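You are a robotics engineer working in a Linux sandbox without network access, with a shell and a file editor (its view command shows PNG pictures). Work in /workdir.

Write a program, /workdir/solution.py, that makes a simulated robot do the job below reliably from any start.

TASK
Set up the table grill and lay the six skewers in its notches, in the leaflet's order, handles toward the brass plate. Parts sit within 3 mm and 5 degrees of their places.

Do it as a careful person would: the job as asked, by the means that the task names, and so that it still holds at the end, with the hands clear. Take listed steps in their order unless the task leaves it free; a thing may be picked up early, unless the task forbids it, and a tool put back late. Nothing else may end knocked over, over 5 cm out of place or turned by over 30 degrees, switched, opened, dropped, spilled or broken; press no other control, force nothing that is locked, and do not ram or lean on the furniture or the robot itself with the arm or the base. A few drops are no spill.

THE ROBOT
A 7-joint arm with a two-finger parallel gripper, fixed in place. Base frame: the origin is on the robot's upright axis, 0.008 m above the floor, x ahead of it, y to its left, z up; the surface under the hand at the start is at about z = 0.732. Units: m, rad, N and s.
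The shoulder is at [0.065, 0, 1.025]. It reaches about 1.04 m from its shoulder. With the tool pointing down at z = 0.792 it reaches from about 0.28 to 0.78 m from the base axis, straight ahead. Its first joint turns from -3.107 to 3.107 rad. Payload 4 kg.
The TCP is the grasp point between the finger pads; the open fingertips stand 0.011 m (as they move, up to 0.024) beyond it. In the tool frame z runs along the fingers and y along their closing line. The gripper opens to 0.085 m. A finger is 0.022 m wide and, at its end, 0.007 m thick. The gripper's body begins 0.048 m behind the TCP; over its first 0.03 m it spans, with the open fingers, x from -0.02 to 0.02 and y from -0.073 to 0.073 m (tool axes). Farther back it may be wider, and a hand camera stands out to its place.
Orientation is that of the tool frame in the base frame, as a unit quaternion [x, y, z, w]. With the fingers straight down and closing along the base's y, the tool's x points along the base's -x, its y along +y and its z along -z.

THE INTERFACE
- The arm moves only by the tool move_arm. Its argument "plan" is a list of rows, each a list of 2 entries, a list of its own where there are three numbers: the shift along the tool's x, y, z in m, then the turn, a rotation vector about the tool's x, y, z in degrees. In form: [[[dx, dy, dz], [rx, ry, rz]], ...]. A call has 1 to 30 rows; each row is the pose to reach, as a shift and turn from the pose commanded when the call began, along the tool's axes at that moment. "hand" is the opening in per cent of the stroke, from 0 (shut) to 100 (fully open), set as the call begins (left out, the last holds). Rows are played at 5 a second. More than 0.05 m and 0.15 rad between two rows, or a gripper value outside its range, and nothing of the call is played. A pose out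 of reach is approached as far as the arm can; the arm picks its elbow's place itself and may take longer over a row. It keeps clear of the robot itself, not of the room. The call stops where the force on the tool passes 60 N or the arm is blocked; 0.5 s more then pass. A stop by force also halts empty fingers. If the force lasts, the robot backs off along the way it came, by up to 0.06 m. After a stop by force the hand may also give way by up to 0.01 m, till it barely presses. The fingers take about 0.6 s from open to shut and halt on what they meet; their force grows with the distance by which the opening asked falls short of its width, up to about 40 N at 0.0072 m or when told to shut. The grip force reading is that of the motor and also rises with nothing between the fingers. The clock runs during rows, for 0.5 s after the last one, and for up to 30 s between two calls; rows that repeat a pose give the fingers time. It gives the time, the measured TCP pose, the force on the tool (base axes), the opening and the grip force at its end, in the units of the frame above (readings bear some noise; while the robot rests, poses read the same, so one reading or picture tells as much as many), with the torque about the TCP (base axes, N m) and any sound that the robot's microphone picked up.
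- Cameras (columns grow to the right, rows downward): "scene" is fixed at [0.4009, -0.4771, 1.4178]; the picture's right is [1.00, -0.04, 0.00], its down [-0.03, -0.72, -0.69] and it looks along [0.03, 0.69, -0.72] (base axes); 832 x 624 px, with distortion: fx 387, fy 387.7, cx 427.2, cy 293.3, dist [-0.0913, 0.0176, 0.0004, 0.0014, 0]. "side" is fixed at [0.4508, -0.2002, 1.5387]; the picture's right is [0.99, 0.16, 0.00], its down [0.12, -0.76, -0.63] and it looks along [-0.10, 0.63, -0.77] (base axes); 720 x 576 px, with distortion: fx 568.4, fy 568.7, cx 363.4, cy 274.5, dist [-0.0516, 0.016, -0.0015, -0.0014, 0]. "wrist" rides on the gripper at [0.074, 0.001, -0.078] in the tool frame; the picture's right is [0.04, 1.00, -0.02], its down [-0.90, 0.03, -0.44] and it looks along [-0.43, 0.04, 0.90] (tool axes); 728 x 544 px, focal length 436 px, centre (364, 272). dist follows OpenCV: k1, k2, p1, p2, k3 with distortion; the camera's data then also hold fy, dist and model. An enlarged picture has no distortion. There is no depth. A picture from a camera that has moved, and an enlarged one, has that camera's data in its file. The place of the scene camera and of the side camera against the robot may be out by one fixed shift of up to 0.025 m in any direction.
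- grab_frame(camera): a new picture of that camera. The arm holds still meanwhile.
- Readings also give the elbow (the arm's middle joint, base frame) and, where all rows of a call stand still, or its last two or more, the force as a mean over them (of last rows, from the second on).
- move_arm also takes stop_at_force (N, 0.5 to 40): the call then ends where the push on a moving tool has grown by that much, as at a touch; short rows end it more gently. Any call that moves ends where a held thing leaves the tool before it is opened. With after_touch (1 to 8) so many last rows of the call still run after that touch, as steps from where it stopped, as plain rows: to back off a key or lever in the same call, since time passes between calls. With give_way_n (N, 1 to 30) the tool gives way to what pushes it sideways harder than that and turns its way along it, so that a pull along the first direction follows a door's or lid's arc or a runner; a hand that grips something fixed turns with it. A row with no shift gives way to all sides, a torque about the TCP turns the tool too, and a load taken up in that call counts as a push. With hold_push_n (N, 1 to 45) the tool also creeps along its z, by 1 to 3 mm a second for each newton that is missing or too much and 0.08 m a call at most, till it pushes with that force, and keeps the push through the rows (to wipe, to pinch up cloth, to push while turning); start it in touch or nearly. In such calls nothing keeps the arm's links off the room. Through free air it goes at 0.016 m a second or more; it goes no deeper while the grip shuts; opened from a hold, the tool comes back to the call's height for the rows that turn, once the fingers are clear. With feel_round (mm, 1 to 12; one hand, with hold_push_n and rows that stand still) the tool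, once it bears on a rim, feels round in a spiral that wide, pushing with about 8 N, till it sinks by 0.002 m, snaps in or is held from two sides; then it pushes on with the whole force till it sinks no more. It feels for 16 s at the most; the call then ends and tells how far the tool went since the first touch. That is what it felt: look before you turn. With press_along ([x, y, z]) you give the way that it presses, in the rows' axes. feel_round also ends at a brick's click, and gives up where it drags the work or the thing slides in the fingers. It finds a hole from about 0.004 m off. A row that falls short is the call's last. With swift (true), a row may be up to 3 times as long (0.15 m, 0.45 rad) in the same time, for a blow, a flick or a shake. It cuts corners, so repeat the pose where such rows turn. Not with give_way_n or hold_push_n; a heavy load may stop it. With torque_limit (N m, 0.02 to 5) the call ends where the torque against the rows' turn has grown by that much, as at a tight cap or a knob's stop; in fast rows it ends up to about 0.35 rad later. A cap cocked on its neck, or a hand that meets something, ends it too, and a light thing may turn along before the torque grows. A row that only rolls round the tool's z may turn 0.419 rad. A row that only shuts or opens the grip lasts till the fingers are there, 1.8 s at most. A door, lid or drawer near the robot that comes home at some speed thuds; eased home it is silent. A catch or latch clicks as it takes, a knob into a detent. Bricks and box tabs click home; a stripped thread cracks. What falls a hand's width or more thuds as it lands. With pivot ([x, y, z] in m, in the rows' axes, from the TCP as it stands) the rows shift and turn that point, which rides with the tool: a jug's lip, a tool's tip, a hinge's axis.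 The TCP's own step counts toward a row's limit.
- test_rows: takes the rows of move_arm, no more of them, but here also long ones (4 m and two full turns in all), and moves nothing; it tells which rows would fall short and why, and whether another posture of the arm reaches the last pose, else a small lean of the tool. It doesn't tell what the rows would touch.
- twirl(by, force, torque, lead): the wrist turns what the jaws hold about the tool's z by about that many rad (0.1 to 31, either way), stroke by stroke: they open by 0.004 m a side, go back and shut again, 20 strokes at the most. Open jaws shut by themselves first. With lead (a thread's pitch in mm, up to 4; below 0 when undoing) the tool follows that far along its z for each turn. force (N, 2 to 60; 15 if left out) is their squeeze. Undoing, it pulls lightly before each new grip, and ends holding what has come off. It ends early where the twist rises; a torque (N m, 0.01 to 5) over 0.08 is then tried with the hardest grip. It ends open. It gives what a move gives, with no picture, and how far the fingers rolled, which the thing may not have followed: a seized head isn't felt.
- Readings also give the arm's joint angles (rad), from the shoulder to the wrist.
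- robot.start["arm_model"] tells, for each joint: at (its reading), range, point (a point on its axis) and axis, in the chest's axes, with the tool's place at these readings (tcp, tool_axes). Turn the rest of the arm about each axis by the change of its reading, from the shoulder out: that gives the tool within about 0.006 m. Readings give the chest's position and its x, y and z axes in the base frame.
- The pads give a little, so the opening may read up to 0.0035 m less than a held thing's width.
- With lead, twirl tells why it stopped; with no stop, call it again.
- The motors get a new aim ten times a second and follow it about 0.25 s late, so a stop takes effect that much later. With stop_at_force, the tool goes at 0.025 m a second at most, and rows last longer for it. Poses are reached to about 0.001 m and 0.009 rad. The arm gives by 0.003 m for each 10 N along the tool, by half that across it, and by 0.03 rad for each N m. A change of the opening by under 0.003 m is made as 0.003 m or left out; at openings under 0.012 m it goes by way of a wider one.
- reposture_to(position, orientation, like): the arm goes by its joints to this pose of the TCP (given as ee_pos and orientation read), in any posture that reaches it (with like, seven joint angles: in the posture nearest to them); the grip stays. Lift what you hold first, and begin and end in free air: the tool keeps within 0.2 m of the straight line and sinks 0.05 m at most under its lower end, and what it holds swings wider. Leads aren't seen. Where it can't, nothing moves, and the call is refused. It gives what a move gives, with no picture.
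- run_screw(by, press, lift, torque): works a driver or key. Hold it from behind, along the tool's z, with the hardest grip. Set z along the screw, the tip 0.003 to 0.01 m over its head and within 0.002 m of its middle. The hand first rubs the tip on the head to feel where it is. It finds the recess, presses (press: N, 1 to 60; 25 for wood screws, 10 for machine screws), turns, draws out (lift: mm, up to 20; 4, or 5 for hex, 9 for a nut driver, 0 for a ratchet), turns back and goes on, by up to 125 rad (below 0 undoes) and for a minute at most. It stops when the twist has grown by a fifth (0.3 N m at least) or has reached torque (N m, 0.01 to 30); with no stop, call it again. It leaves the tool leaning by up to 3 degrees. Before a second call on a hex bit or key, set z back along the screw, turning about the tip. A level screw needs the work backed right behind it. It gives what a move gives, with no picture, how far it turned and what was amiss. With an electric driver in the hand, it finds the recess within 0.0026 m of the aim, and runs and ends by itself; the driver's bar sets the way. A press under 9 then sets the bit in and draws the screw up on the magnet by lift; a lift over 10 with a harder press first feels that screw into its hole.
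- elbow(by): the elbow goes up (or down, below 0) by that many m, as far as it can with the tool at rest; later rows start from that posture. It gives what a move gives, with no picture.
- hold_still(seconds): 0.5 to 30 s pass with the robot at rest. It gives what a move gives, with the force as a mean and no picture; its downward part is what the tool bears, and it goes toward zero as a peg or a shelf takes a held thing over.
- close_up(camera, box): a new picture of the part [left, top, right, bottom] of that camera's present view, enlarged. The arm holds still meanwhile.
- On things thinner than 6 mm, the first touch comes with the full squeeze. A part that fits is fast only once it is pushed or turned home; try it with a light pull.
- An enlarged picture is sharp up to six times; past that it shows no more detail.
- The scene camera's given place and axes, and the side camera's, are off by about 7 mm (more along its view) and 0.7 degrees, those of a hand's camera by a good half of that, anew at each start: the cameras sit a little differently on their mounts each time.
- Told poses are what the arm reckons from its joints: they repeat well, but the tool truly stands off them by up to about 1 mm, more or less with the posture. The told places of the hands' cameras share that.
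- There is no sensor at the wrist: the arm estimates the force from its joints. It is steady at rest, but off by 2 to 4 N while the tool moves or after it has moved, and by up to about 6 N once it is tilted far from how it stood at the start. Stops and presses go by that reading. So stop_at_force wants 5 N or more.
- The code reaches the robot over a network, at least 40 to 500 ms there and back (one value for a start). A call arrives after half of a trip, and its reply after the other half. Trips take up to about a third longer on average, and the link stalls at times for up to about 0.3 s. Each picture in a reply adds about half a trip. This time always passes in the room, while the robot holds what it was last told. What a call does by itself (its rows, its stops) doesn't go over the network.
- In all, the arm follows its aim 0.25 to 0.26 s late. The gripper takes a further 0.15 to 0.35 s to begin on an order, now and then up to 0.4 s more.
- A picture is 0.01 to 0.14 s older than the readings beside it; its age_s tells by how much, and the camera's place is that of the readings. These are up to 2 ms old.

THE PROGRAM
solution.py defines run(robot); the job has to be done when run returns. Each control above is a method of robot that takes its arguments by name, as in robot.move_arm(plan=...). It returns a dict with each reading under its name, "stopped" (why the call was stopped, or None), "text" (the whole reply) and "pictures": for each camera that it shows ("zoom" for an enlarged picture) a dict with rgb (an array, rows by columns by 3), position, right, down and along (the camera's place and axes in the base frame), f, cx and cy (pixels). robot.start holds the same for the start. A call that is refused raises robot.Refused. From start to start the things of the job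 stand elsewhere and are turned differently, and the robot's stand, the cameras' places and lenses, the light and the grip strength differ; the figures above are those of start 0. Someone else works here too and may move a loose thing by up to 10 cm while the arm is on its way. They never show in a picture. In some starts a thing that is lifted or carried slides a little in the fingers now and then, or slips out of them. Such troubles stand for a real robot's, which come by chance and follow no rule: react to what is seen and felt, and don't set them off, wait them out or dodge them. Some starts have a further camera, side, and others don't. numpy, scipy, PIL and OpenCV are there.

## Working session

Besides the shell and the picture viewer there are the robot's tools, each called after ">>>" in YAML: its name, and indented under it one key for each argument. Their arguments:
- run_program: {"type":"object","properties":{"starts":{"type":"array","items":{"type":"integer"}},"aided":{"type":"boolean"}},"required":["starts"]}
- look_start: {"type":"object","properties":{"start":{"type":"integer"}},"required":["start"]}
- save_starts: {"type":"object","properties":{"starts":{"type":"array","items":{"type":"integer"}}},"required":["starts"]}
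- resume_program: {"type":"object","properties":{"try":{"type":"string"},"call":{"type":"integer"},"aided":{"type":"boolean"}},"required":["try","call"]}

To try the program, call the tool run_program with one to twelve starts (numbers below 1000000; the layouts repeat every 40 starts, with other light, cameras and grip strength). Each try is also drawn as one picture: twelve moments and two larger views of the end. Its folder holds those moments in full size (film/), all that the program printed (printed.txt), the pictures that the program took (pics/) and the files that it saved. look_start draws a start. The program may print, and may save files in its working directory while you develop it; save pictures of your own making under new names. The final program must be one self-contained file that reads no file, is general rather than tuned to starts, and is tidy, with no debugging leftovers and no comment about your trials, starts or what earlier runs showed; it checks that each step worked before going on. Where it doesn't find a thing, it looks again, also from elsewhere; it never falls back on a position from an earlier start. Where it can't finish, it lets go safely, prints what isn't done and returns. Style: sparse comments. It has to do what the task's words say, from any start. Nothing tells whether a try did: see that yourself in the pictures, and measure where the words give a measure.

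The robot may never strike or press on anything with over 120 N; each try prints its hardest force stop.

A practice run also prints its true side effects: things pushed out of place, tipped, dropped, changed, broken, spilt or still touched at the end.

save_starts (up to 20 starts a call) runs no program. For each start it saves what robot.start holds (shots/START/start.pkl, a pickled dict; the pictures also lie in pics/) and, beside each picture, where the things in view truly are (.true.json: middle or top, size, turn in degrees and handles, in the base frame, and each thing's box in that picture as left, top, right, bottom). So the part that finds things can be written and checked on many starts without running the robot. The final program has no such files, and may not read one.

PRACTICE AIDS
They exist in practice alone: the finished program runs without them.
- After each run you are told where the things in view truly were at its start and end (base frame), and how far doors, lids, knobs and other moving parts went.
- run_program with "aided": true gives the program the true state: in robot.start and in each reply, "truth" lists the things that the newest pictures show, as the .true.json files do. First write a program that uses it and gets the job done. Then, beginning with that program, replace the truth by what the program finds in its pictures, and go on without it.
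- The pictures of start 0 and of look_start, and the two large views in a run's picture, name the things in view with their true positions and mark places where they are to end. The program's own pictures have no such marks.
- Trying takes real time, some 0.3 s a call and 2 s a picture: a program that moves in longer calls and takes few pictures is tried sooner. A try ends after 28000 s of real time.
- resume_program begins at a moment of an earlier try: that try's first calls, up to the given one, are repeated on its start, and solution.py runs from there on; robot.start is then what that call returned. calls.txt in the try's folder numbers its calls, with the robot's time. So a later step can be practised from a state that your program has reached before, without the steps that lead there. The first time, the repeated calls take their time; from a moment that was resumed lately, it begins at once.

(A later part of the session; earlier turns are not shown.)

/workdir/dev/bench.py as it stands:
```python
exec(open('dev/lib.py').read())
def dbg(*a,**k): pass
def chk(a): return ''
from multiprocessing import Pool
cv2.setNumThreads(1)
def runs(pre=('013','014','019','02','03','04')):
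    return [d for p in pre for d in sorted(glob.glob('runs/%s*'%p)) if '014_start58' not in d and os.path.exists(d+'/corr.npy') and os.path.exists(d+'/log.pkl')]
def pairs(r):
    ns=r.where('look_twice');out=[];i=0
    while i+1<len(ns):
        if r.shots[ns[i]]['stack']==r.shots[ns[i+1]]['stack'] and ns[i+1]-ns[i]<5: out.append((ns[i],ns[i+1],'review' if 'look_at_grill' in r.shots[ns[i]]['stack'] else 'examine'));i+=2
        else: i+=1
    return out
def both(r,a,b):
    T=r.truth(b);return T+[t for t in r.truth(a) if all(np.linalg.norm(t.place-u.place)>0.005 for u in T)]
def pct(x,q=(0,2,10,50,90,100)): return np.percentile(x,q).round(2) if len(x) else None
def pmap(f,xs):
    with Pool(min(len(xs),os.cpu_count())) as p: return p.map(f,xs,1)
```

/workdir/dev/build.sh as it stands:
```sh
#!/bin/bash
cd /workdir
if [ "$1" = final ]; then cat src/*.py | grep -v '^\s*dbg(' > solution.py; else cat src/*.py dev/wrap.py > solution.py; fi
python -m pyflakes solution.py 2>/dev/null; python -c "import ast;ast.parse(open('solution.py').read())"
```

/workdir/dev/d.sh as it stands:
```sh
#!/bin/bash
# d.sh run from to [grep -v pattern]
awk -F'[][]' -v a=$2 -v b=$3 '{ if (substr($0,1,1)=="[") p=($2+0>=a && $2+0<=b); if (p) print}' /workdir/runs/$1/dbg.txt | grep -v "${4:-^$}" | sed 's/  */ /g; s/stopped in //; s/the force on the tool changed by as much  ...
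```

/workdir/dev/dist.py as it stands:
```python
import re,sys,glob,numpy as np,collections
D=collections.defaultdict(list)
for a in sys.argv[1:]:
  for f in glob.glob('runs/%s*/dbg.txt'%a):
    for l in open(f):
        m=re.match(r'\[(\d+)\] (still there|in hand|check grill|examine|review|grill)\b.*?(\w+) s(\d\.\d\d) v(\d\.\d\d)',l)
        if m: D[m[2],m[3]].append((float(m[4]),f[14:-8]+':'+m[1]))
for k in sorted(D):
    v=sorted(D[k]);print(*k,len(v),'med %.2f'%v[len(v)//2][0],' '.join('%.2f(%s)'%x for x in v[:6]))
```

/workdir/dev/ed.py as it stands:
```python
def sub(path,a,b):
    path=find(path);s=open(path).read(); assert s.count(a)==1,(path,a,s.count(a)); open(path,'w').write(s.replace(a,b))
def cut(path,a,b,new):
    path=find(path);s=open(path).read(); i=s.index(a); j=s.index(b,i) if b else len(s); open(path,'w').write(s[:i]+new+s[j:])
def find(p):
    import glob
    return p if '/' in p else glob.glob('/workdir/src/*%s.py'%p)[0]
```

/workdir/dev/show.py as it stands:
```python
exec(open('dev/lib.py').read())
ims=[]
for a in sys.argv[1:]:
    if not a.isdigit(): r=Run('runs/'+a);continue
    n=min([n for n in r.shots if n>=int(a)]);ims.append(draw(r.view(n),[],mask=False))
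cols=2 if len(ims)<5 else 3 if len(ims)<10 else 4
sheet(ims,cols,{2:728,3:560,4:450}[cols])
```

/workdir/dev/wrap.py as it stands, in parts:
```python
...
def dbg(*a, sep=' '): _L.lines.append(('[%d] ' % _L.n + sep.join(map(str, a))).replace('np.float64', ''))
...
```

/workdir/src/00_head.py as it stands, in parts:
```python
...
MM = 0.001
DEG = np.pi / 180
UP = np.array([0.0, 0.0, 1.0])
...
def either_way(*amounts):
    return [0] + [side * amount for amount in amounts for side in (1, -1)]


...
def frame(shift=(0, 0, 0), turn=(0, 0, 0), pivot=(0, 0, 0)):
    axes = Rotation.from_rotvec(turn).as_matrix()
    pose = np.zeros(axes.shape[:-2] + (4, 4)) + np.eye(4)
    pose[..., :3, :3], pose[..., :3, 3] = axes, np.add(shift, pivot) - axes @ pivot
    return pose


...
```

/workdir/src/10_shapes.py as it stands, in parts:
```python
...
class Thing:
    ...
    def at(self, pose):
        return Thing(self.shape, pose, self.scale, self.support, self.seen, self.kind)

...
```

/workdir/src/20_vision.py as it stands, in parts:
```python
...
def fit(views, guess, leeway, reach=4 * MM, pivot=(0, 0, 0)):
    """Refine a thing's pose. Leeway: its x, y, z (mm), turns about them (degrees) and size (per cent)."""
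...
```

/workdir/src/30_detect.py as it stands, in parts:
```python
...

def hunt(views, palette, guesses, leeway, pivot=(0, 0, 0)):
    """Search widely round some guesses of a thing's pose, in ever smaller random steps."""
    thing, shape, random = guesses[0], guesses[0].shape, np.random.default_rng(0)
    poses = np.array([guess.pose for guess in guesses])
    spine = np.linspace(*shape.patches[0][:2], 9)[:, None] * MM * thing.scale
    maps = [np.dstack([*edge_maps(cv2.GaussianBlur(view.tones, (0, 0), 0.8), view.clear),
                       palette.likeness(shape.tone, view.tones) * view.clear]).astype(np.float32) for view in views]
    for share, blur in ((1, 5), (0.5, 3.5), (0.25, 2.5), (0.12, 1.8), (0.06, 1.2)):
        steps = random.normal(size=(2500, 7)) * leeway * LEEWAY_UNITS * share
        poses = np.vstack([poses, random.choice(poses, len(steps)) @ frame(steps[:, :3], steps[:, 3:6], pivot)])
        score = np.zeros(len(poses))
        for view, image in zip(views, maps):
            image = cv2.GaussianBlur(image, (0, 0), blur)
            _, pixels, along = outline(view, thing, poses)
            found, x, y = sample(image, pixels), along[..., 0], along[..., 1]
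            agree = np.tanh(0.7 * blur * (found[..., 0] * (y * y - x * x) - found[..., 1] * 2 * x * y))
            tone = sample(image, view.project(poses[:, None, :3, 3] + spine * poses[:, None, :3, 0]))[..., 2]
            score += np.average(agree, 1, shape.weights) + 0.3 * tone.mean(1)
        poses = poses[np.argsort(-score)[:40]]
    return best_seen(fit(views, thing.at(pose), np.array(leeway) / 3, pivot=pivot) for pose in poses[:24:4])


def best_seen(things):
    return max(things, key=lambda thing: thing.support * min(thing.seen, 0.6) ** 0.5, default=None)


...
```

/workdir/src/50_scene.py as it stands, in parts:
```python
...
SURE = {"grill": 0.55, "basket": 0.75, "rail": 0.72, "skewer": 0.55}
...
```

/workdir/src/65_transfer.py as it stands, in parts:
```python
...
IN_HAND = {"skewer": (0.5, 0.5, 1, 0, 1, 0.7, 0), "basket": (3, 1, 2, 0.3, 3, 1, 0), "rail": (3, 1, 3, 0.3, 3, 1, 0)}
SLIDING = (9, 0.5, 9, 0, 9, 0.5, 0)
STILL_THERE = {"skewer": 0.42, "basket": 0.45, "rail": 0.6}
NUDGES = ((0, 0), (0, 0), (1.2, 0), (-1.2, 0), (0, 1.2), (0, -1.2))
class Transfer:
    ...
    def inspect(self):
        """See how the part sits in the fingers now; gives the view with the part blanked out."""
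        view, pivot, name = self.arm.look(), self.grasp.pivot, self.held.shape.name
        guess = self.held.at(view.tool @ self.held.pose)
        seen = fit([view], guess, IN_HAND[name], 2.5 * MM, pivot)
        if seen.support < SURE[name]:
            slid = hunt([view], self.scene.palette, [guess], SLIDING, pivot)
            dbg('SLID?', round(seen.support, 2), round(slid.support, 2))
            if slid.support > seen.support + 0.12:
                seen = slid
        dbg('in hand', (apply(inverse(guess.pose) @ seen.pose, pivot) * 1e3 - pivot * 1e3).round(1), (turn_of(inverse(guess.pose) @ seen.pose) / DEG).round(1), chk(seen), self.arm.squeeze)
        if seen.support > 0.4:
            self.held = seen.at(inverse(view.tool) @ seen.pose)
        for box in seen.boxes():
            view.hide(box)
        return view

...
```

```bash
cd /workdir && python3 - <<'E'
exec(open('dev/ed.py').read())
sub('transfer','''SLIDING = (9, 0.5, 9, 0, 9, 0.5, 0)
''','''SLID_SKEWER = (1, 0.5, 2, 0, 3, 0.7, 0)
''')
cut('transfer','''        if seen.support < SURE[name]:
            slid = hunt''','''        dbg('in hand\'''','''        leeway, margin = (SLID_SKEWER, 0.1) if name == "skewer" else (IN_HAND[name], 0.02)
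        slides = [frame(-UP * drop * MM, (0, pitch * DEG, 0), pivot)
                  for drop in range(-3, 16, 3) for pitch in either_way(6, 12, 18)]
        slid = best_seen(fit([view], guess.at(guess.pose @ slide), leeway, 2.5 * MM, pivot) for slide in slides)
        if slid.support > seen.support + margin:
            dbg('SLID', round(seen.support, 2), round(slid.support, 2))
            seen = slid
''')
sub('detect','def hunt(views, palette, guesses, leeway, pivot=(0, 0, 0)):','def hunt(views, palette, guesses, leeway):')
sub('detect','frame(steps[:, :3], steps[:, 3:6], pivot)])','frame(steps[:, :3], steps[:, 3:6])])')
sub('detect','np.array(leeway) / 3, pivot=pivot)','leeway / 3)')
E
grep -h 'review skewer 1' runs/020_start61/dbg.txt | cut -c1-130; dev/d.sh 020_start61 140 165 review;  grep -h 'review skewer 3' runs/020_start63/dbg.txt | cut -c1-130; dev/build.sh
```

```text
[163] review skewer 1 (mince) [-0.   0.2  0. ] [0.  0.  0.7] mince s0.65 v1.00 err[0.1 1.2 0.7 0.4] tilt10
[188] review skewer 1 (mince) [0.2 0.1 0. ] [0.  0.  0.7] mince s0.64 v1.00 err[0.2 1.  0.7 0.4] tilt10
[213] review skewer 1 (mince) [0.5 0.2 0. ] [0.  0.  0.7] mince s0.65 v1.00 err[0.6 1.1 0.7 0.5] tilt10
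[238] review skewer 1 (mince) [ 0.6 -0.1  0. ] [0.  0.  0.6] mince s0.63 v1.00 err[0.7 0.8 0.7 0.4] tilt10
[256] review skewer 1 (mince) [0.2 0.1 0. ] [0.  0.  0.6] mince s0.64 v1.00 err[0.4 0.9 0.7 0.3] tilt10
[281] review skewer 1 (mince) [-0.   0.2  0. ] [-0.   0.   0.7] mince s0.66 v1.00 err[0.2 1.  0.7 0.5] tilt10
[309] review skewer 1 (mince) [ 0.4 -0.1  0. ] [ 0.  -0.   0.5] mince s0.70 v1.00 err[0.5 0.7 0.7 0.3] tilt10
[337] review skewer 1 (mince) [-0.3 -0.1 -0. ] [-0.   0.   0.5] mince s0.68 v1.00 err[-0.3  0.6  0.7  0.2] tilt10
[140] pinch 0.9 0.02 1.0
[140] width 0.02 1.0 [-0.1 -0.5 -0.1]
[143] in hand [ 0.2 0. -1. ] [-0. -0.6 0.2] mince s0.66 v0.47 err[0.5 0.4 0.1 0.2] 1.0
[143] check grill grill s0.76 v0.57 err[ 0.6 1.8 0.6 -0.3]
[146] in hand [ 0.1 -0.1 -0.2] [-0. 0.3 -0.3] mince s0.77 v0.47 err[ 0.3 -0.1 -0.1 -0.5] tilt1 0.5
[156] down [[0.6, -0.8, -0.2], [0.2, -0.8, -0.3]] slant 0
[156] gap -0.2
[163] grill grill s0.83 v1.00 err[-0.3 1.8 0.6 -0.3]
[270] review skewer 3 (pepper) [-1.6 -0.3 -0. ] [-0.  -0.  -0.3] pepper s0.63 v1.00 err[-0.1  0.6 -1.2 -0. ] tilt9
[299] review skewer 3 (pepper) [-1.2  0.6  0. ] [0.  0.  0.1] pepper s0.64 v1.00 err[ 0.2  1.4 -1.2  0.4] tilt9
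[327] review skewer 3 (pepper) [-1.4 -0.3  0. ] [-0.   0.  -0.4] pepper s0.63 v1.00 err[ 0.2  0.4 -1.2 -0.1] tilt9
[355] review skewer 3 (pepper) [-1.6 -0.2 -0. ] [-0.  -0.  -0.3] pepper s0.64 v1.00 err[-0.1  0.7 -1.2  0. ] tilt9
```

```bash
cd /workdir && grep -n "SLID_SKEWER\|def rest" solution.py | cut -c1-100
```

```text
616:    def rest(self):
1164:SLID_SKEWER = (1, 0.5, 2, 0, 3, 0.7, 0)
1219:        leeway, margin = (SLID_SKEWER, 0.1) if name == "skewer" else (IN_HAND[name], 0.02)
```

>>> run_program:
  starts: [60,64,65,66,67,68,69,70,71,73]
  aided: true

```text
start 60: the program ran to its end; ended at 581 s after 409 calls; force stops 0; side effects: none; picture: runs/021_start60/film.png
truly, at the start (base frame, m): table grill middle [0.5, 0.403, 0.789], turned 132.0 degrees; charcoal basket middle [0.202, 0.511, 0.772], turned -163.0 degrees; charcoal basket middle [0.54, 0.082, 0.772], turned -33.0 degrees; notched rail middle [0.343, 0.304, 0.76], turned -44.0 degrees; notched rail middle [0.443, 0.274, 0.76], turned -52.0 degrees; mince skewer middle [0.668, 0.174, 0.762], turned -30.0 degrees; chicken skewer middle [0.34, 0.629, 0.762], turned 111.0 degrees; pepper skewer middle [0.341, 0.672, 0.762], turned 111.0 degrees; mince skewer middle [0.702, 0.153, 0.762], turned 140.0 degrees; chicken skewer middle [0.637, 0.213, 0.762], turned 145.0 degrees; pepper skewer middle [0.393, 0.594, 0.762], turned -51.0 degrees
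truly, at the end (base frame, m): table grill middle [0.5, 0.403, 0.789], turned 132.0 degrees; charcoal basket middle [0.458, 0.448, 0.796], turned 132.0 degrees; charcoal basket middle [0.539, 0.358, 0.796], turned -48.0 degrees; notched rail middle [0.46, 0.368, 0.83], turned -48.0 degrees; notched rail middle [0.538, 0.438, 0.83], turned 132.0 degrees; mince skewer middle [0.579, 0.35, 0.834], turned 132.0 degrees; chicken skewer middle [0.479, 0.46, 0.834], turned 132.0 degrees; pepper skewer middle [0.454, 0.487, 0.834], turned 132.0 degrees; mince skewer middle [0.504, 0.433, 0.834], turned 132.0 degrees; chicken skewer middle [0.554, 0.378, 0.834], turned 132.0 degrees; pepper skewer middle [0.529, 0.406, 0.834], turned 132.0 degrees; grill leaflet middle [0.713, 0.552, 0.881], turned -49.0 degrees; oblong plate middle [0.684, 0.186, 0.751], turned -40.0 degrees; oblong plate middle [0.357, 0.636, 0.751], turned -66.0 degrees
basket 2: it is no longer where it was seen.
The grill is set up and the six skewers lie in its notches.
real 507 s, cpu 53 s, 409 calls

start 64: the program ran to its end; ended at 584 s after 392 calls; force stops 0; side effects: none; picture: runs/021_start64/film.png
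truly, at the start (base frame, m): table grill middle [0.492, 0.36, 0.777], turned -71.0 degrees; charcoal basket middle [0.172, 0.356, 0.76], turned 142.0 degrees; charcoal basket middle [0.477, 0.021, 0.76], turned 140.0 degrees; notched rail middle [0.293, 0.183, 0.748], turned -44.0 degrees; notched rail middle [0.39, 0.256, 0.748], turned 113.0 degrees; mince skewer middle [0.224, 0.573, 0.75], turned -39.0 degrees; chicken skewer middle [0.281, 0.512, 0.75], turned 138.0 degrees; pepper skewer middle [0.252, 0.548, 0.75], turned -35.0 degrees; mince skewer middle [0.666, 0.092, 0.75], turned 127.0 degrees; chicken skewer middle [0.631, 0.121, 0.75], turned 125.0 degrees; pepper skewer middle [0.701, 0.049, 0.75], turned 132.0 degrees; oblong plate middle [0.259, 0.564, 0.739], turned -39.0 degrees
truly, at the end (base frame, m): table grill middle [0.492, 0.36, 0.777], turned -71.0 degrees; charcoal basket middle [0.472, 0.418, 0.784], turned 109.0 degrees; charcoal basket middle [0.513, 0.301, 0.784], turned 109.0 degrees; notched rail middle [0.441, 0.343, 0.819], turned 109.0 degrees; notched rail middle [0.543, 0.377, 0.819], turned 108.0 degrees; mince skewer middle [0.439, 0.442, 0.824], turned -72.0 degrees; chicken skewer middle [0.45, 0.406, 0.824], turned -71.0 degrees; pepper skewer middle [0.462, 0.371, 0.824], turned -71.0 degrees; mince skewer middle [0.474, 0.335, 0.824], turned -71.0 degrees; chicken skewer middle [0.487, 0.299, 0.824], turned -71.0 degrees; pepper skewer middle [0.499, 0.263, 0.824], turned -72.0 degrees; grill leaflet middle [0.642, 0.527, 0.869], turned -45.0 degrees; oblong plate middle [0.259, 0.564, 0.739], turned -39.0 degrees
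The grill is set up and the six skewers lie in its notches.
real 499 s, cpu 44 s, 392 calls

start 65: the program ran to its end; ended at 1059 s after 683 calls; force stops 0; side effects: none; picture: runs/021_start65/film.png
truly, at the start (base frame, m): table grill middle [0.397, 0.486, 0.789], turned -37.0 degrees; charcoal basket middle [0.006, 0.508, 0.771], turned -42.0 degrees; charcoal basket middle [0.49, 0.105, 0.771], turned 131.0 degrees; notched rail middle [0.292, 0.231, 0.76], turned -52.0 degrees; notched rail middle [0.266, 0.401, 0.76], turned 166.0 degrees; mince skewer middle [0.518, 0.316, 0.762], turned -45.0 degrees; chicken skewer middle [0.565, 0.275, 0.762], turned 130.0 degrees; pepper skewer middle [0.187, 0.617, 0.762], turned 148.0 degrees; mince skewer middle [0.122, 0.624, 0.762], turned 148.0 degrees; chicken skewer middle [0.212, 0.575, 0.762], turned 146.0 degrees; pepper skewer middle [0.614, 0.268, 0.762], turned 129.0 degrees; oblong plate middle [0.575, 0.287, 0.751], turned -45.0 degrees
truly, at the end (base frame, m): table grill middle [0.397, 0.486, 0.789], turned -37.0 degrees; charcoal basket middle [0.348, 0.524, 0.796], turned -37.0 degrees; charcoal basket middle [0.447, 0.448, 0.796], turned 143.0 degrees; notched rail middle [0.365, 0.443, 0.831], turned -37.0 degrees; notched rail middle [0.431, 0.529, 0.831], turned -37.0 degrees; mince skewer middle [0.517, 0.316, 0.762], turned -44.0 degrees; chicken skewer middle [0.428, 0.431, 0.836], turned -37.0 degrees; pepper skewer middle [0.368, 0.478, 0.836], turned -37.0 degrees; mince skewer middle [0.307, 0.524, 0.836], turned -37.0 degrees; chicken skewer middle [0.338, 0.501, 0.836], turned -37.0 degrees; pepper skewer middle [0.459, 0.409, 0.836], turned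 -37.0 degrees; oblong plate middle [0.174, 0.609, 0.751], turned -34.0 degrees; grill leaflet middle [0.592, 0.623, 0.88], turned -39.0 degrees; oblong plate middle [0.575, 0.287, 0.751], turned -45.0 degrees
rail 1: it slipped out of the fingers.
skewer 2 (chicken): it slipped out of the fingers.
skewer 4 (mince): it slipped out of the fingers.
skewer 4 (mince): it is no longer where it was seen.
skewer 4 (mince): it is no longer where it was seen.
skewer 4 (mince): the fingers met something.
skewer 4 (mince): it slipped out of the fingers.
skewer 4 (mince): it is no longer where it was seen.
skewer 4 (mince): it is no longer where it was seen.
skewer 4 (mince): the fingers met something.
skewer 4 (mince): it slipped out of the fingers.
skewer 4 (mince): it is no longer where it was seen.
Stopped: not every skewer could be placed. Not done: skewer 4 (mince).
real 875 s, cpu 146 s, 683 calls

start 66: the program ran to its end; ended at 705 s after 400 calls; force stops 0; side effects: none; picture: runs/021_start66/film.png
truly, at the start (base frame, m): table grill middle [0.502, 0.297, 0.783], turned -73.0 degrees; charcoal basket middle [0.141, 0.388, 0.765], turned 4.0 degrees; charcoal basket middle [0.462, -0.038, 0.765], turned -134.0 degrees; notched rail middle [0.333, 0.174, 0.754], turned -61.0 degrees; notched rail middle [0.412, 0.191, 0.754], turned 130.0 degrees; mince skewer middle [0.325, 0.505, 0.756], turned 134.0 degrees; chicken skewer middle [0.636, 0.129, 0.756], turned -54.0 degrees; pepper skewer middle [0.677, 0.043, 0.756], turned -76.0 degrees; mince skewer middle [0.361, 0.481, 0.756], turned 139.0 degrees; chicken skewer middle [0.622, 0.062, 0.756], turned 106.0 degrees; pepper skewer middle [0.291, 0.538, 0.756], turned 123.0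 degrees; oblong plate middle [0.646, 0.074, 0.745], turned -66.0 degrees; triangle pastry middle [0.614, -0.155, 0.755], turned -43.0 degrees
truly, at the end (base frame, m): table grill middle [0.502, 0.297, 0.783], turned -73.0 degrees; charcoal basket middle [0.482, 0.357, 0.79], turned -72.0 degrees; charcoal basket middle [0.52, 0.237, 0.79], turned -73.0 degrees; notched rail middle [0.449, 0.281, 0.826], turned -73.0 degrees; notched rail middle [0.553, 0.314, 0.826], turned 107.0 degrees; mince skewer middle [0.483, 0.272, 0.83], turned -73.0 degrees; chicken skewer middle [0.461, 0.345, 0.83], turned -73.0 degrees; pepper skewer middle [0.507, 0.2, 0.83], turned -73.0 degrees; mince skewer middle [0.45, 0.382, 0.83], turned -72.0 degrees; chicken skewer middle [0.495, 0.235, 0.83], turned -73.0 degrees; pepper skewer middle [0.472, 0.308, 0.83], turned -73.0 degrees; oblong plate middle [0.316, 0.502, 0.745], turned -37.0 degrees; grill leaflet middle [0.697, 0.426, 0.874], turned -51.0 degrees
The grill is set up and the six skewers lie in its notches.
real 578 s, cpu 57 s, 400 calls

start 67: the program ran to its end; ended at 564 s after 395 calls; force stops 0; side effects: none; picture: runs/021_start67/film.png
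truly, at the start (base frame, m): table grill middle [0.646, -0.093, 0.777], turned 80.0 degrees; charcoal basket middle [0.453, 0.145, 0.759], turned -99.0 degrees; charcoal basket middle [0.398, -0.338, 0.759], turned -101.0 degrees; notched rail middle [0.404, -0.068, 0.747], turned -111.0 degrees; notched rail middle [0.468, -0.077, 0.747], turned -105.0 degrees; mince skewer middle [0.692, 0.13, 0.749], turned 83.0 degrees; chicken skewer middle [0.588, -0.418, 0.749], turned -102.0 degrees; pepper skewer middle [0.683, 0.18, 0.749], turned -96.0 degrees; mince skewer middle [0.7, 0.225, 0.749], turned -90.0 degrees; chicken skewer middle [0.617, -0.374, 0.749], turned 82.0 degrees; pepper skewer middle [0.623, -0.327, 0.749], turned -96.0 degrees; oblong plate middle [0.683, 0.18, 0.738], turned -96.0 degrees
truly, at the end (base frame, m): table grill middle [0.646, -0.093, 0.777], turned 80.0 degrees; charcoal basket middle [0.657, -0.031, 0.784], turned -100.0 degrees; charcoal basket middle [0.635, -0.155, 0.784], turned -100.0 degrees; notched rail middle [0.592, -0.084, 0.819], turned -100.0 degrees; notched rail middle [0.699, -0.102, 0.819], turned -100.0 degrees; mince skewer middle [0.654, -0.192, 0.824], turned 80.0 degrees; chicken skewer middle [0.68, -0.041, 0.824], turned 80.0 degrees; pepper skewer middle [0.687, -0.003, 0.824], turned 81.0 degrees; mince skewer middle [0.674, -0.078, 0.824], turned 80.0 degrees; chicken skewer middle [0.661, -0.154, 0.824], turned 80.0 degrees; pepper skewer middle [0.667, -0.116, 0.824], turned 80.0 degrees; grill leaflet middle [0.886, -0.217, 0.868], turned -94.0 degrees; oblong plate middle [0.606, -0.384, 0.738], turned -101.0 degrees
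The grill is set up and the six skewers lie in its notches.
real 505 s, cpu 46 s, 395 calls

start 68: the program ran to its end; ended at 780 s after 441 calls; force stops 0; side effects: none; picture: runs/021_start68/film.png
truly, at the start (base frame, m): table grill middle [0.404, 0.517, 0.777], turned -29.0 degrees; charcoal basket middle [0.026, 0.533, 0.759], turned -36.0 degrees; charcoal basket middle [0.495, 0.138, 0.759], turned 87.0 degrees; notched rail middle [0.281, 0.323, 0.747], turned -27.0 degrees; notched rail middle [0.352, 0.385, 0.747], turned -34.0 degrees; mince skewer middle [0.564, 0.344, 0.748], turned 153.0 degrees; chicken skewer middle [0.154, 0.66, 0.748], turned -13.0 degrees; pepper skewer middle [0.107, 0.671, 0.748], turned 159.0 degrees; mince skewer middle [0.654, 0.271, 0.748], turned 155.0 degrees; chicken skewer middle [0.61, 0.333, 0.748], turned 160.0 degrees; pepper skewer middle [0.214, 0.637, 0.748], turned -24.0 degrees; triangle pastry middle [0.649, 0.05, 0.747], turned -34.0 degrees
truly, at the end (base frame, m): table grill middle [0.404, 0.517, 0.777], turned -29.0 degrees; charcoal basket middle [0.347, 0.548, 0.785], turned -29.0 degrees; charcoal basket middle [0.461, 0.485, 0.785], turned 151.0 degrees; notched rail middle [0.377, 0.466, 0.822], turned -29.0 degrees; notched rail middle [0.432, 0.566, 0.822], turned -29.0 degrees; mince skewer middle [0.304, 0.541, 0.826], turned -29.0 degrees; chicken skewer middle [0.34, 0.523, 0.826], turned -29.0 degrees; pepper skewer middle [0.479, 0.445, 0.826], turned -29.0 degrees; mince skewer middle [0.409, 0.483, 0.826], turned -29.0 degrees; chicken skewer middle [0.444, 0.464, 0.826], turned -29.0 degrees; pepper skewer middle [0.374, 0.503, 0.826], turned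 -29.0 degrees; grill leaflet middle [0.526, 0.704, 0.867], turned -33.0 degrees; oblong plate middle [0.162, 0.668, 0.737], turned -27.0 degrees
basket 1: it is no longer where it was seen.
rail 2: it slipped out of the fingers.
The grill is set up and the six skewers lie in its notches.
real 588 s, cpu 50 s, 441 calls

start 69: the program ran to its end; ended at 652 s after 385 calls; force stops 0; side effects: none; picture: runs/021_start69/film.png
truly, at the start (base frame, m): table grill middle [0.565, 0.45, 0.788], turned -44.0 degrees; charcoal basket middle [0.207, 0.517, 0.77], turned -79.0 degrees; charcoal basket middle [0.482, 0.136, 0.77], turned 118.0 degrees; notched rail middle [0.347, 0.298, 0.758], turned -49.0 degrees; notched rail middle [0.445, 0.332, 0.758], turned -29.0 degrees; mince skewer middle [0.374, 0.588, 0.76], turned -80.0 degrees; chicken skewer middle [0.672, 0.186, 0.76], turned 153.0 degrees; pepper skewer middle [0.336, 0.661, 0.76], turned 116.0 degrees; mince skewer middle [0.713, 0.166, 0.76], turned -38.0 degrees; chicken skewer middle [0.355, 0.624, 0.76], turned -74.0 degrees; pepper skewer middle [0.766, 0.152, 0.76], turned -43.0 degrees; triangle pastry middle [0.763, -0.053, 0.759], turned -39.0 degrees; oblong plate middle [0.72, 0.17, 0.749], turned -37.0 degrees
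truly, at the end (base frame, m): table grill middle [0.565, 0.45, 0.788], turned -44.0 degrees; charcoal basket middle [0.519, 0.494, 0.795], turned -44.0 degrees; charcoal basket middle [0.611, 0.407, 0.795], turned 137.0 degrees; notched rail middle [0.528, 0.412, 0.83], turned 136.0 degrees; notched rail middle [0.604, 0.49, 0.83], turned 136.0 degrees; mince skewer middle [0.479, 0.499, 0.835], turned -44.0 degrees; chicken skewer middle [0.589, 0.393, 0.835], turned -44.0 degrees; pepper skewer middle [0.534, 0.446, 0.835], turned -44.0 degrees; mince skewer middle [0.562, 0.42, 0.835], turned -44.0 degrees; chicken skewer middle [0.507, 0.474, 0.835], turned -44.0 degrees; pepper skewer middle [0.617, 0.366, 0.835], turned -44.0 degrees; grill leaflet middle [0.72, 0.593, 0.879], turned -54.0 degrees; oblong plate middle [0.36, 0.631, 0.749], turned -65.0 degrees
The grill is set up and the six skewers lie in its notches.
real 538 s, cpu 52 s, 385 calls

start 70: the program ran to its end; ended at 621 s after 420 calls; force stops 0; side effects: none; picture: runs/021_start70/film.png
truly, at the start (base frame, m): table grill middle [0.494, 0.43, 0.79], turned -62.0 degrees; charcoal basket middle [0.182, 0.497, 0.771], turned 122.0 degrees; charcoal basket middle [0.49, 0.089, 0.771], turned -57.0 degrees; notched rail middle [0.393, 0.08, 0.759], turned 127.0 degrees; notched rail middle [0.291, 0.354, 0.759], turned -18.0 degrees; mince skewer middle [0.275, 0.697, 0.76], turned -62.0 degrees; chicken skewer middle [0.331, 0.618, 0.76], turned 115.0 degrees; pepper skewer middle [0.307, 0.665, 0.76], turned -67.0 degrees; mince skewer middle [0.638, 0.155, 0.76], turned -71.0 degrees; chicken skewer middle [0.621, 0.257, 0.76], turned 114.0 degrees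; pepper skewer middle [0.641, 0.203, 0.76], turned 109.0 degrees
truly, at the end (base frame, m): table grill middle [0.494, 0.43, 0.79], turned -62.0 degrees; charcoal basket middle [0.461, 0.49, 0.798], turned 118.0 degrees; charcoal basket middle [0.526, 0.37, 0.798], turned -61.0 degrees; notched rail middle [0.443, 0.402, 0.836], turned -62.0 degrees; notched rail middle [0.546, 0.457, 0.836], turned 118.0 degrees; mince skewer middle [0.422, 0.508, 0.841], turned -62.0 degrees; chicken skewer middle [0.441, 0.472, 0.841], turned -62.0 degrees; pepper skewer middle [0.462, 0.436, 0.841], turned -62.0 degrees; mince skewer middle [0.48, 0.399, 0.841], turned -62.0 degrees; chicken skewer middle [0.5, 0.363, 0.841], turned -62.0 degrees; pepper skewer middle [0.52, 0.326, 0.841], turned -61.0 degrees; grill leaflet middle [0.638, 0.617, 0.878], turned -46.0 degrees; oblong plate middle [0.296, 0.657, 0.749], turned -62.0 degrees
basket 2: it is no longer where it was seen.
skewer 1 (mince): it slipped out of the fingers.
The grill is set up and the six skewers lie in its notches.
real 525 s, cpu 56 s, 420 calls

start 71: the program ran to its end; ended at 624 s after 422 calls; force stops 0; side effects: none; picture: runs/021_start71/film.png
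truly, at the start (base frame, m): table grill middle [0.335, 0.591, 0.772], turned -45.0 degrees; charcoal basket middle [-0.029, 0.543, 0.755], turned 169.0 degrees; charcoal basket middle [0.471, 0.222, 0.755], turned 121.0 degrees; notched rail middle [0.143, 0.371, 0.743], turned -26.0 degrees; notched rail middle [0.21, 0.452, 0.743], turned 129.0 degrees; mince skewer middle [0.047, 0.713, 0.745], turned 141.0 degrees; chicken skewer middle [0.104, 0.689, 0.745], turned 130.0 degrees; pepper skewer middle [0.552, 0.426, 0.745], turned 138.0 degrees; mince skewer middle [0.571, 0.365, 0.745], turned 130.0 degrees; chicken skewer middle [0.002, 0.731, 0.745], turned -54.0 degrees; pepper skewer middle [0.518, 0.457, 0.745], turned -40.0 degrees; oblong plate middle [0.558, 0.418, 0.734], turned -43.0 degrees; triangle pastry middle [0.639, 0.228, 0.745], turned -44.0 degrees; round biscuit middle [0.699, 0.267, 0.746], turned -56.0 degrees; long blue dish middle [0.699, 0.267, 0.735], turned -56.0 degrees
truly, at the end (base frame, m): table grill middle [0.335, 0.591, 0.772], turned -45.0 degrees; charcoal basket middle [0.29, 0.636, 0.78], turned 136.0 degrees; charcoal basket middle [0.38, 0.548, 0.78], turned 136.0 degrees; notched rail middle [0.296, 0.553, 0.815], turned -45.0 degrees; notched rail middle [0.373, 0.631, 0.815], turned 135.0 degrees; mince skewer middle [0.25, 0.643, 0.819], turned -45.0 degrees; chicken skewer middle [0.277, 0.615, 0.819], turned -44.0 degrees; pepper skewer middle [0.386, 0.507, 0.819], turned -44.0 degrees; mince skewer middle [0.331, 0.561, 0.819], turned -45.0 degrees; chicken skewer middle [0.358, 0.535, 0.819], turned -45.0 degrees; pepper skewer middle [0.304, 0.589, 0.819], turned -45.0 degrees; grill leaflet middle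 [0.352, 0.828, 0.863], turned -26.0 degrees; oblong plate middle [0.053, 0.712, 0.734], turned -35.0 degrees
skewer 5 (chicken): it slipped out of the fingers.
The grill is set up and the six skewers lie in its notches.
real 526 s, cpu 46 s, 422 calls

start 73: the program ran to its end; ended at 752 s after 395 calls; force stops 0; side effects: none; picture: runs/021_start73/film.png
truly, at the start (base frame, m): table grill middle [0.388, 0.521, 0.783], turned -53.0 degrees; charcoal basket middle [0.138, 0.454, 0.765], turned 131.0 degrees; charcoal basket middle [0.481, 0.144, 0.765], turned 54.0 degrees; notched rail middle [0.311, 0.419, 0.753], turned -41.0 degrees; notched rail middle [0.344, 0.282, 0.753], turned 118.0 degrees; mince skewer middle [0.23, 0.645, 0.755], turned 140.0 degrees; chicken skewer middle [0.197, 0.684, 0.755], turned -47.0 degrees; pepper skewer middle [0.611, 0.306, 0.755], turned 159.0 degrees; mince skewer middle [0.583, 0.337, 0.755], turned 163.0 degrees; chicken skewer middle [0.117, 0.711, 0.755], turned -61.0 degrees; pepper skewer middle [0.543, 0.372, 0.755], turned 159.0 degrees; oblong plate middle [0.179, 0.684, 0.744], turned -41.0 degrees; grill leaflet middle [0.545, 0.688, 0.873], turned -39.0 degrees; oblong plate middle [0.582, 0.322, 0.744], turned -41.0 degrees
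truly, at the end (base frame, m): table grill middle [0.388, 0.521, 0.783], turned -53.0 degrees; charcoal basket middle [0.349, 0.571, 0.79], turned 127.0 degrees; charcoal basket middle [0.426, 0.47, 0.79], turned 127.0 degrees; notched rail middle [0.431, 0.554, 0.826], turned -53.0 degrees; notched rail middle [0.344, 0.488, 0.826], turned 127.0 degrees; mince skewer middle [0.309, 0.582, 0.83], turned -53.0 degrees; chicken skewer middle [0.333, 0.552, 0.83], turned -53.0 degrees; pepper skewer middle [0.426, 0.429, 0.83], turned -52.0 degrees; mince skewer middle [0.379, 0.491, 0.83], turned -53.0 degrees; chicken skewer middle [0.404, 0.46, 0.83], turned -53.0 degrees; pepper skewer middle [0.357, 0.521, 0.83], turned -53.0 degrees; grill leaflet middle [0.545, 0.688, 0.873], turned -39.0 degrees; oblong plate middle [0.179, 0.684, 0.744], turned -41.0 degrees
The grill is set up and the six skewers lie in its notches.
real 588 s, cpu 45 s, 395 calls
```

```bash
cd /workdir && cp -r src old/src_021; python3 dev/sum.py 021 | cut -c1-420; grep -H calib runs/021*/dbg.txt | sed 's/runs.021_//; s/.dbg.txt:.[0-9]*. calib//; s/[()]//g; s/\[0[^]]*\] grill//; s/  */ /g'; dev/d.sh 021_start65 340 470 'review\|grill grill' | head -50
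```

```text
021_start60 OK   1.8 1.4 0.9 1.3 +0.3 +0.2 +0.1 +0.6 +1.1 +1.7 | 409 calls 581s
     [83] it is no longer where it was seen
021_start64 OK   1.0 1.0 0.5 0.5 +0.6 -0.7 -0.7 -1.0 -0.4 -0.7 | 392 calls 584s
     [121] SLID 0.63 0.95
021_start65 FAIL 0.7 0.7 1.2 1.0 -0.4 +0.2 +0.2 113.5! -0.5 +0.9 | 683 calls 1059s
     [87] SLID 0.28 0.85 [125] it slipped [265] SLID 0.76 0.86 [276] NOT IN PLACE skewer 2 (chicken) [299] it slipped [306] NOT IN PLACE skewer 2 (chicken) [397] it slipped [416] it is no longer where it was seen [438] it is no longer where it was seen [456] STOP approach [458] the fingers met something [489] it slipped [508] it is no longer where it was seen [527] it is no longer where it was seen [551] STOP approac
021_start66 OK   1.2 1.1 1.2 1.2 +0.4 -0.3 -0.9 -1.2 -0.9 1.7 | 400 calls 704s
021_start67 OK   0.6 0.6 0.9 1.2 -0.3 -0.7 -0.1 -0.5 -0.1 -0.5 | 395 calls 564s
     [272] SLID 0.71 0.82 [379] SLID 0.68 0.8
021_start68 OK   0.7 0.5 1.1 1.5 -1.9 -0.2 -1.3 -1.9 -1.7 -1.4 | 441 calls 780s
     [46] it is no longer where it was seen [104] SLID 0.52 0.88 [137] SLID 0.89 0.94 [180] it slipped
021_start69 OK   0.8 1.0 1.6 1.8 +0.4 +1.7 +0.1 +0.7 -0.1 -0.2 | 385 calls 651s
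     [340] SLID 0.66 0.77
021_start70 OK   1.2 0.6 0.9 0.6 -0.2 -0.6 +0.8 -0.8 -0.3 -0.2 | 420 calls 621s
     [1] STOP the arm was blocked (arm near the robot [84] it is no longer where it was seen [218] SLID 0.69 0.81 [222] SLID 0.6 0.74 [231] it slipped
021_start71 OK   1.1 1.2 1.2 1.2 +1.9 +0.9 2.0 +0.2 1.8 +0.2 | 422 calls 624s
     [341] it slipped
021_start73 OK   1.1 0.9 1.0 0.5 -1.2 -0.3 +0.1 -0.6 +0.5 -0.7 | 395 calls 752s
start60 197 [ -2. -3.6 -0.8 -3.6 5.7 -13.6 -0.8] s0.69 v1.00 err[ 0.4 2. -4.5 0.2]
start64 415 [-4.3 -1. -3.1 3.2 -4.3 2.9 -2.1] s0.86 v1.00 err[ 0.2 -0.1 -0.7 -0.4]
start65 202 [-2.2 -0.8 -3.1 0.7 -3. -2.4 -0.9] s0.86 v1.00 err[ 1.3 0.4 0.6 -0.2]
start66 492 [-3.1 1.6 8.9 3.1 -7.2 -3.3 -1.1] s0.80 v1.00 err[-0.3 -0.9 0.8 0.3]
start67 410 [ 4.2 -1.7 4.5 -1.5 -3. -0.7 0. ] s0.87 v1.00 err[-0.8 0.6 -1.3 0.2]
start68 305 [-4.3 -2.6 2.8 5. -0.2 3. -1.2] s0.87 v1.00 err[ 0.6 -0.7 0. -0.1]
start69 394 [ 4.5 -3.9 -0.2 1.4 5. 4.1 -0.7] s0.88 v1.00 err[-0.1 -0.1 -1.3 0.2]
start70 299 [-3.2 -1.7 5.4 13.2 2.6 8.4 0.2] s0.85 v1.00 err[-0.1 -0.2 0.1 0.2]
start71 422 [-3.8 -6.4 0.2 -1.6 7.6 2.7 0.6] s0.87 v1.00 err[-0.9 -0.1 0.1 0.5]
start73 434 [ 4.8 0.7 2.9 0.4 -11.7 -3.2 0.3] s0.87 v1.00 err[ 0.3 -0.7 -1.2 0.1]
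[345] examine pepper s0.72 v1.00 err[ 0.3 -0.9 -0.2 -1.4]
[345] == skewer 3 (pepper) pepper s0.72 v1.00 err[ 0.3 -0.9 -0.2 -1.4]
[345] grasp cost 3.7 yaw 0 [0. 0.] [-11. 0. 17.] 28
[350] still there pepper s0.76 v1.00 err[ 0.1 -0.1 -0.2 -1. ]
[353] still there pepper s0.71 v0.76 err[ 0.3 -0.1 -0.2 -1.1]
[354] pinch 1.3 0.0195 3.5
[354] width 0.0195 3.5 [0. 0.2 0.3]
[359] in hand [-0. 0.1 -0. ] [-0. -0.1 0. ] pepper s0.79 v0.59 err[ 0.1 -0.5 -0.4 0. ] 3.6
[363] in hand [-0.1 0. 0.1] [ 0. -0.3 -0.2] pepper s0.76 v0.59 err[ 0.1 -1.1 0.3 -0.1] 3.3
[365] down [[-0.2, 0.2, -0.3], [-0.2, 0.2, -0.2]] slant 0
[365] gap -0.2
[380] examine mince s0.78 v1.00 err[-0.5 -0.4 -0.2 0.1]
[380] == skewer 4 (mince) mince s0.78 v1.00 err[-0.5 -0.4 -0.2 0.1]
[380] grasp cost 18.1 yaw 0 [-6. -7.] [14. 2. 19.] 25
[384] still there mince s0.75 v1.00 err[ 0.5 -0.7 -0.2 0.1]
[387] still there mince s0.75 v0.68 err[ 0.2 -0.5 -0.2 0.2]
[388] STOP row 1: the held thing left the tool; the commanded pose is ['take', 'pinch', 'grip', 'play']
[388] pinch 0.9 0.0191 0.6
[388] width 0.0191 0.6 [-0.1 -0.1 0.6]
[397] TROUBLE it slipped out of the fingers
[410] examine mince s0.59 v1.00 err[-1.4 -0.9 -4.3 -0.2]
[410] seek
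 mince s0.59 v1.00 err[-1.4 -0.9 -4.3 -0.2]
 mince s0.59 v1.00 err[-1.4 -0.9 -4.3 -0.2]
 mince s0.72 v1.00 err[-11.1 22.7 -25.9 -1.8] tilt8
 mince s0.67 v1.00 err[ -8.3 27.5 -31.6 -9.3] tilt8
[410] == skewer 4 (mince) mince s0.72 v1.00 err[-11.1 22.7 -25.9 -1.8] tilt8
[410] grasp cost 66.4 yaw 4 [ 30. -12.] [-38. 6. 25.] 28
[410] grasp cost 7.1 yaw 0 [30. 0.] [-117. 0. 21.] 23
[414] still there mince s0.27 v1.00 err[-10.5 22.3 -25.8 -2. ] tilt8
[416] TROUBLE it is no longer where it was seen
[429] examine mince s0.37 v1.00 err[ 1.2 23.9 -21.8 -1.5] tilt8
[429] seek
 mince s0.73 v0.84 err[-0.8 -0.6 -4.3 -0.3]
 mince s0.78 v0.84 err[ 0.7 2.7 -0.2 -0.4]
[429] == skewer 4 (mince) mince s0.78 v0.84 err[ 0.7 2.7 -0.2 -0.4]
[429] grasp cost 16.6 yaw 0 [0. 0.] [11. 0. 17.] 25
[433] still there mince s0.44 v0.99 err[ 0.6 1.2 -0.2 0.2]
[436] still there mince s0.34 v0.51 err[ 0.5 2.2 -0.2 -0.4]
[438] TROUBLE it is no longer where it was seen
[451] examine mince s0.47 v1.00 err[ 0.5 1.2 2.6 -1.8]
[451] seek
 mince s0.58 v1.00 err[-2.3 -0.9 -4.3 -0.3]
 mince s0.58 v1.00 err[-2.3 -0.9 -4.3 -0.3]
[451] == skewer 4 (mince) mince s0.58 v1.00 err[-2.3 -0.9 -4.3 -0.3]
[451] grasp cost 22.5 yaw 0 [-6. -7.] [14. 2. 19.] 25
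[455] still there mince s0.43 v1.00 err[-3.3 -0.2 -4.3 -0. ]
[456] STOP row 11: force ['take', 'approach', 'move', 'play']
[458] TROUBLE the fingers met something
```

```bash
cd /workdir && python3 - <<'E'
import pickle,glob,numpy as np
for i in range(40):
    p=pickle.load(open('shots/%d/start.pkl'%i,'rb'))['pictures']['wrist']
    if i==0 or len(p)!=n0: print(i,{k:v for k,v in p.items() if k not in('rgb','position','right','down','along')},p['rgb'].shape)
    if i==0: n0=len(p)
for d in sorted(glob.glob('runs/02[01]*/log.pkl')):
    L=pickle.load(open(d,'rb'));p=[e for e in L if e['name']=='grab_frame'][0]['reply']['pictures']['wrist']
    if len(p)!=8 or '60' in d or '64' in d: print(d[5:16],{k:v for k,v in p.items() if k not in('rgb','position','right','down','along')})
E
python3 dev/show.py 021_start65 377 380 384 387 407 410 429 433 436
```

```text
0 {'f': 435.6, 'cx': 364.0, 'cy': 272.0, 'age_s': 0.022} (544, 728, 3)
020_start60 {'f': 375.0, 'cx': 364.0, 'cy': 272.0, 'age_s': 0.132}
021_start60 {'f': 375.0, 'cx': 364.0, 'cy': 272.0, 'age_s': 0.109}
021_start64 {'f': 426.4, 'cx': 364.0, 'cy': 272.0, 'age_s': 0.087}
```

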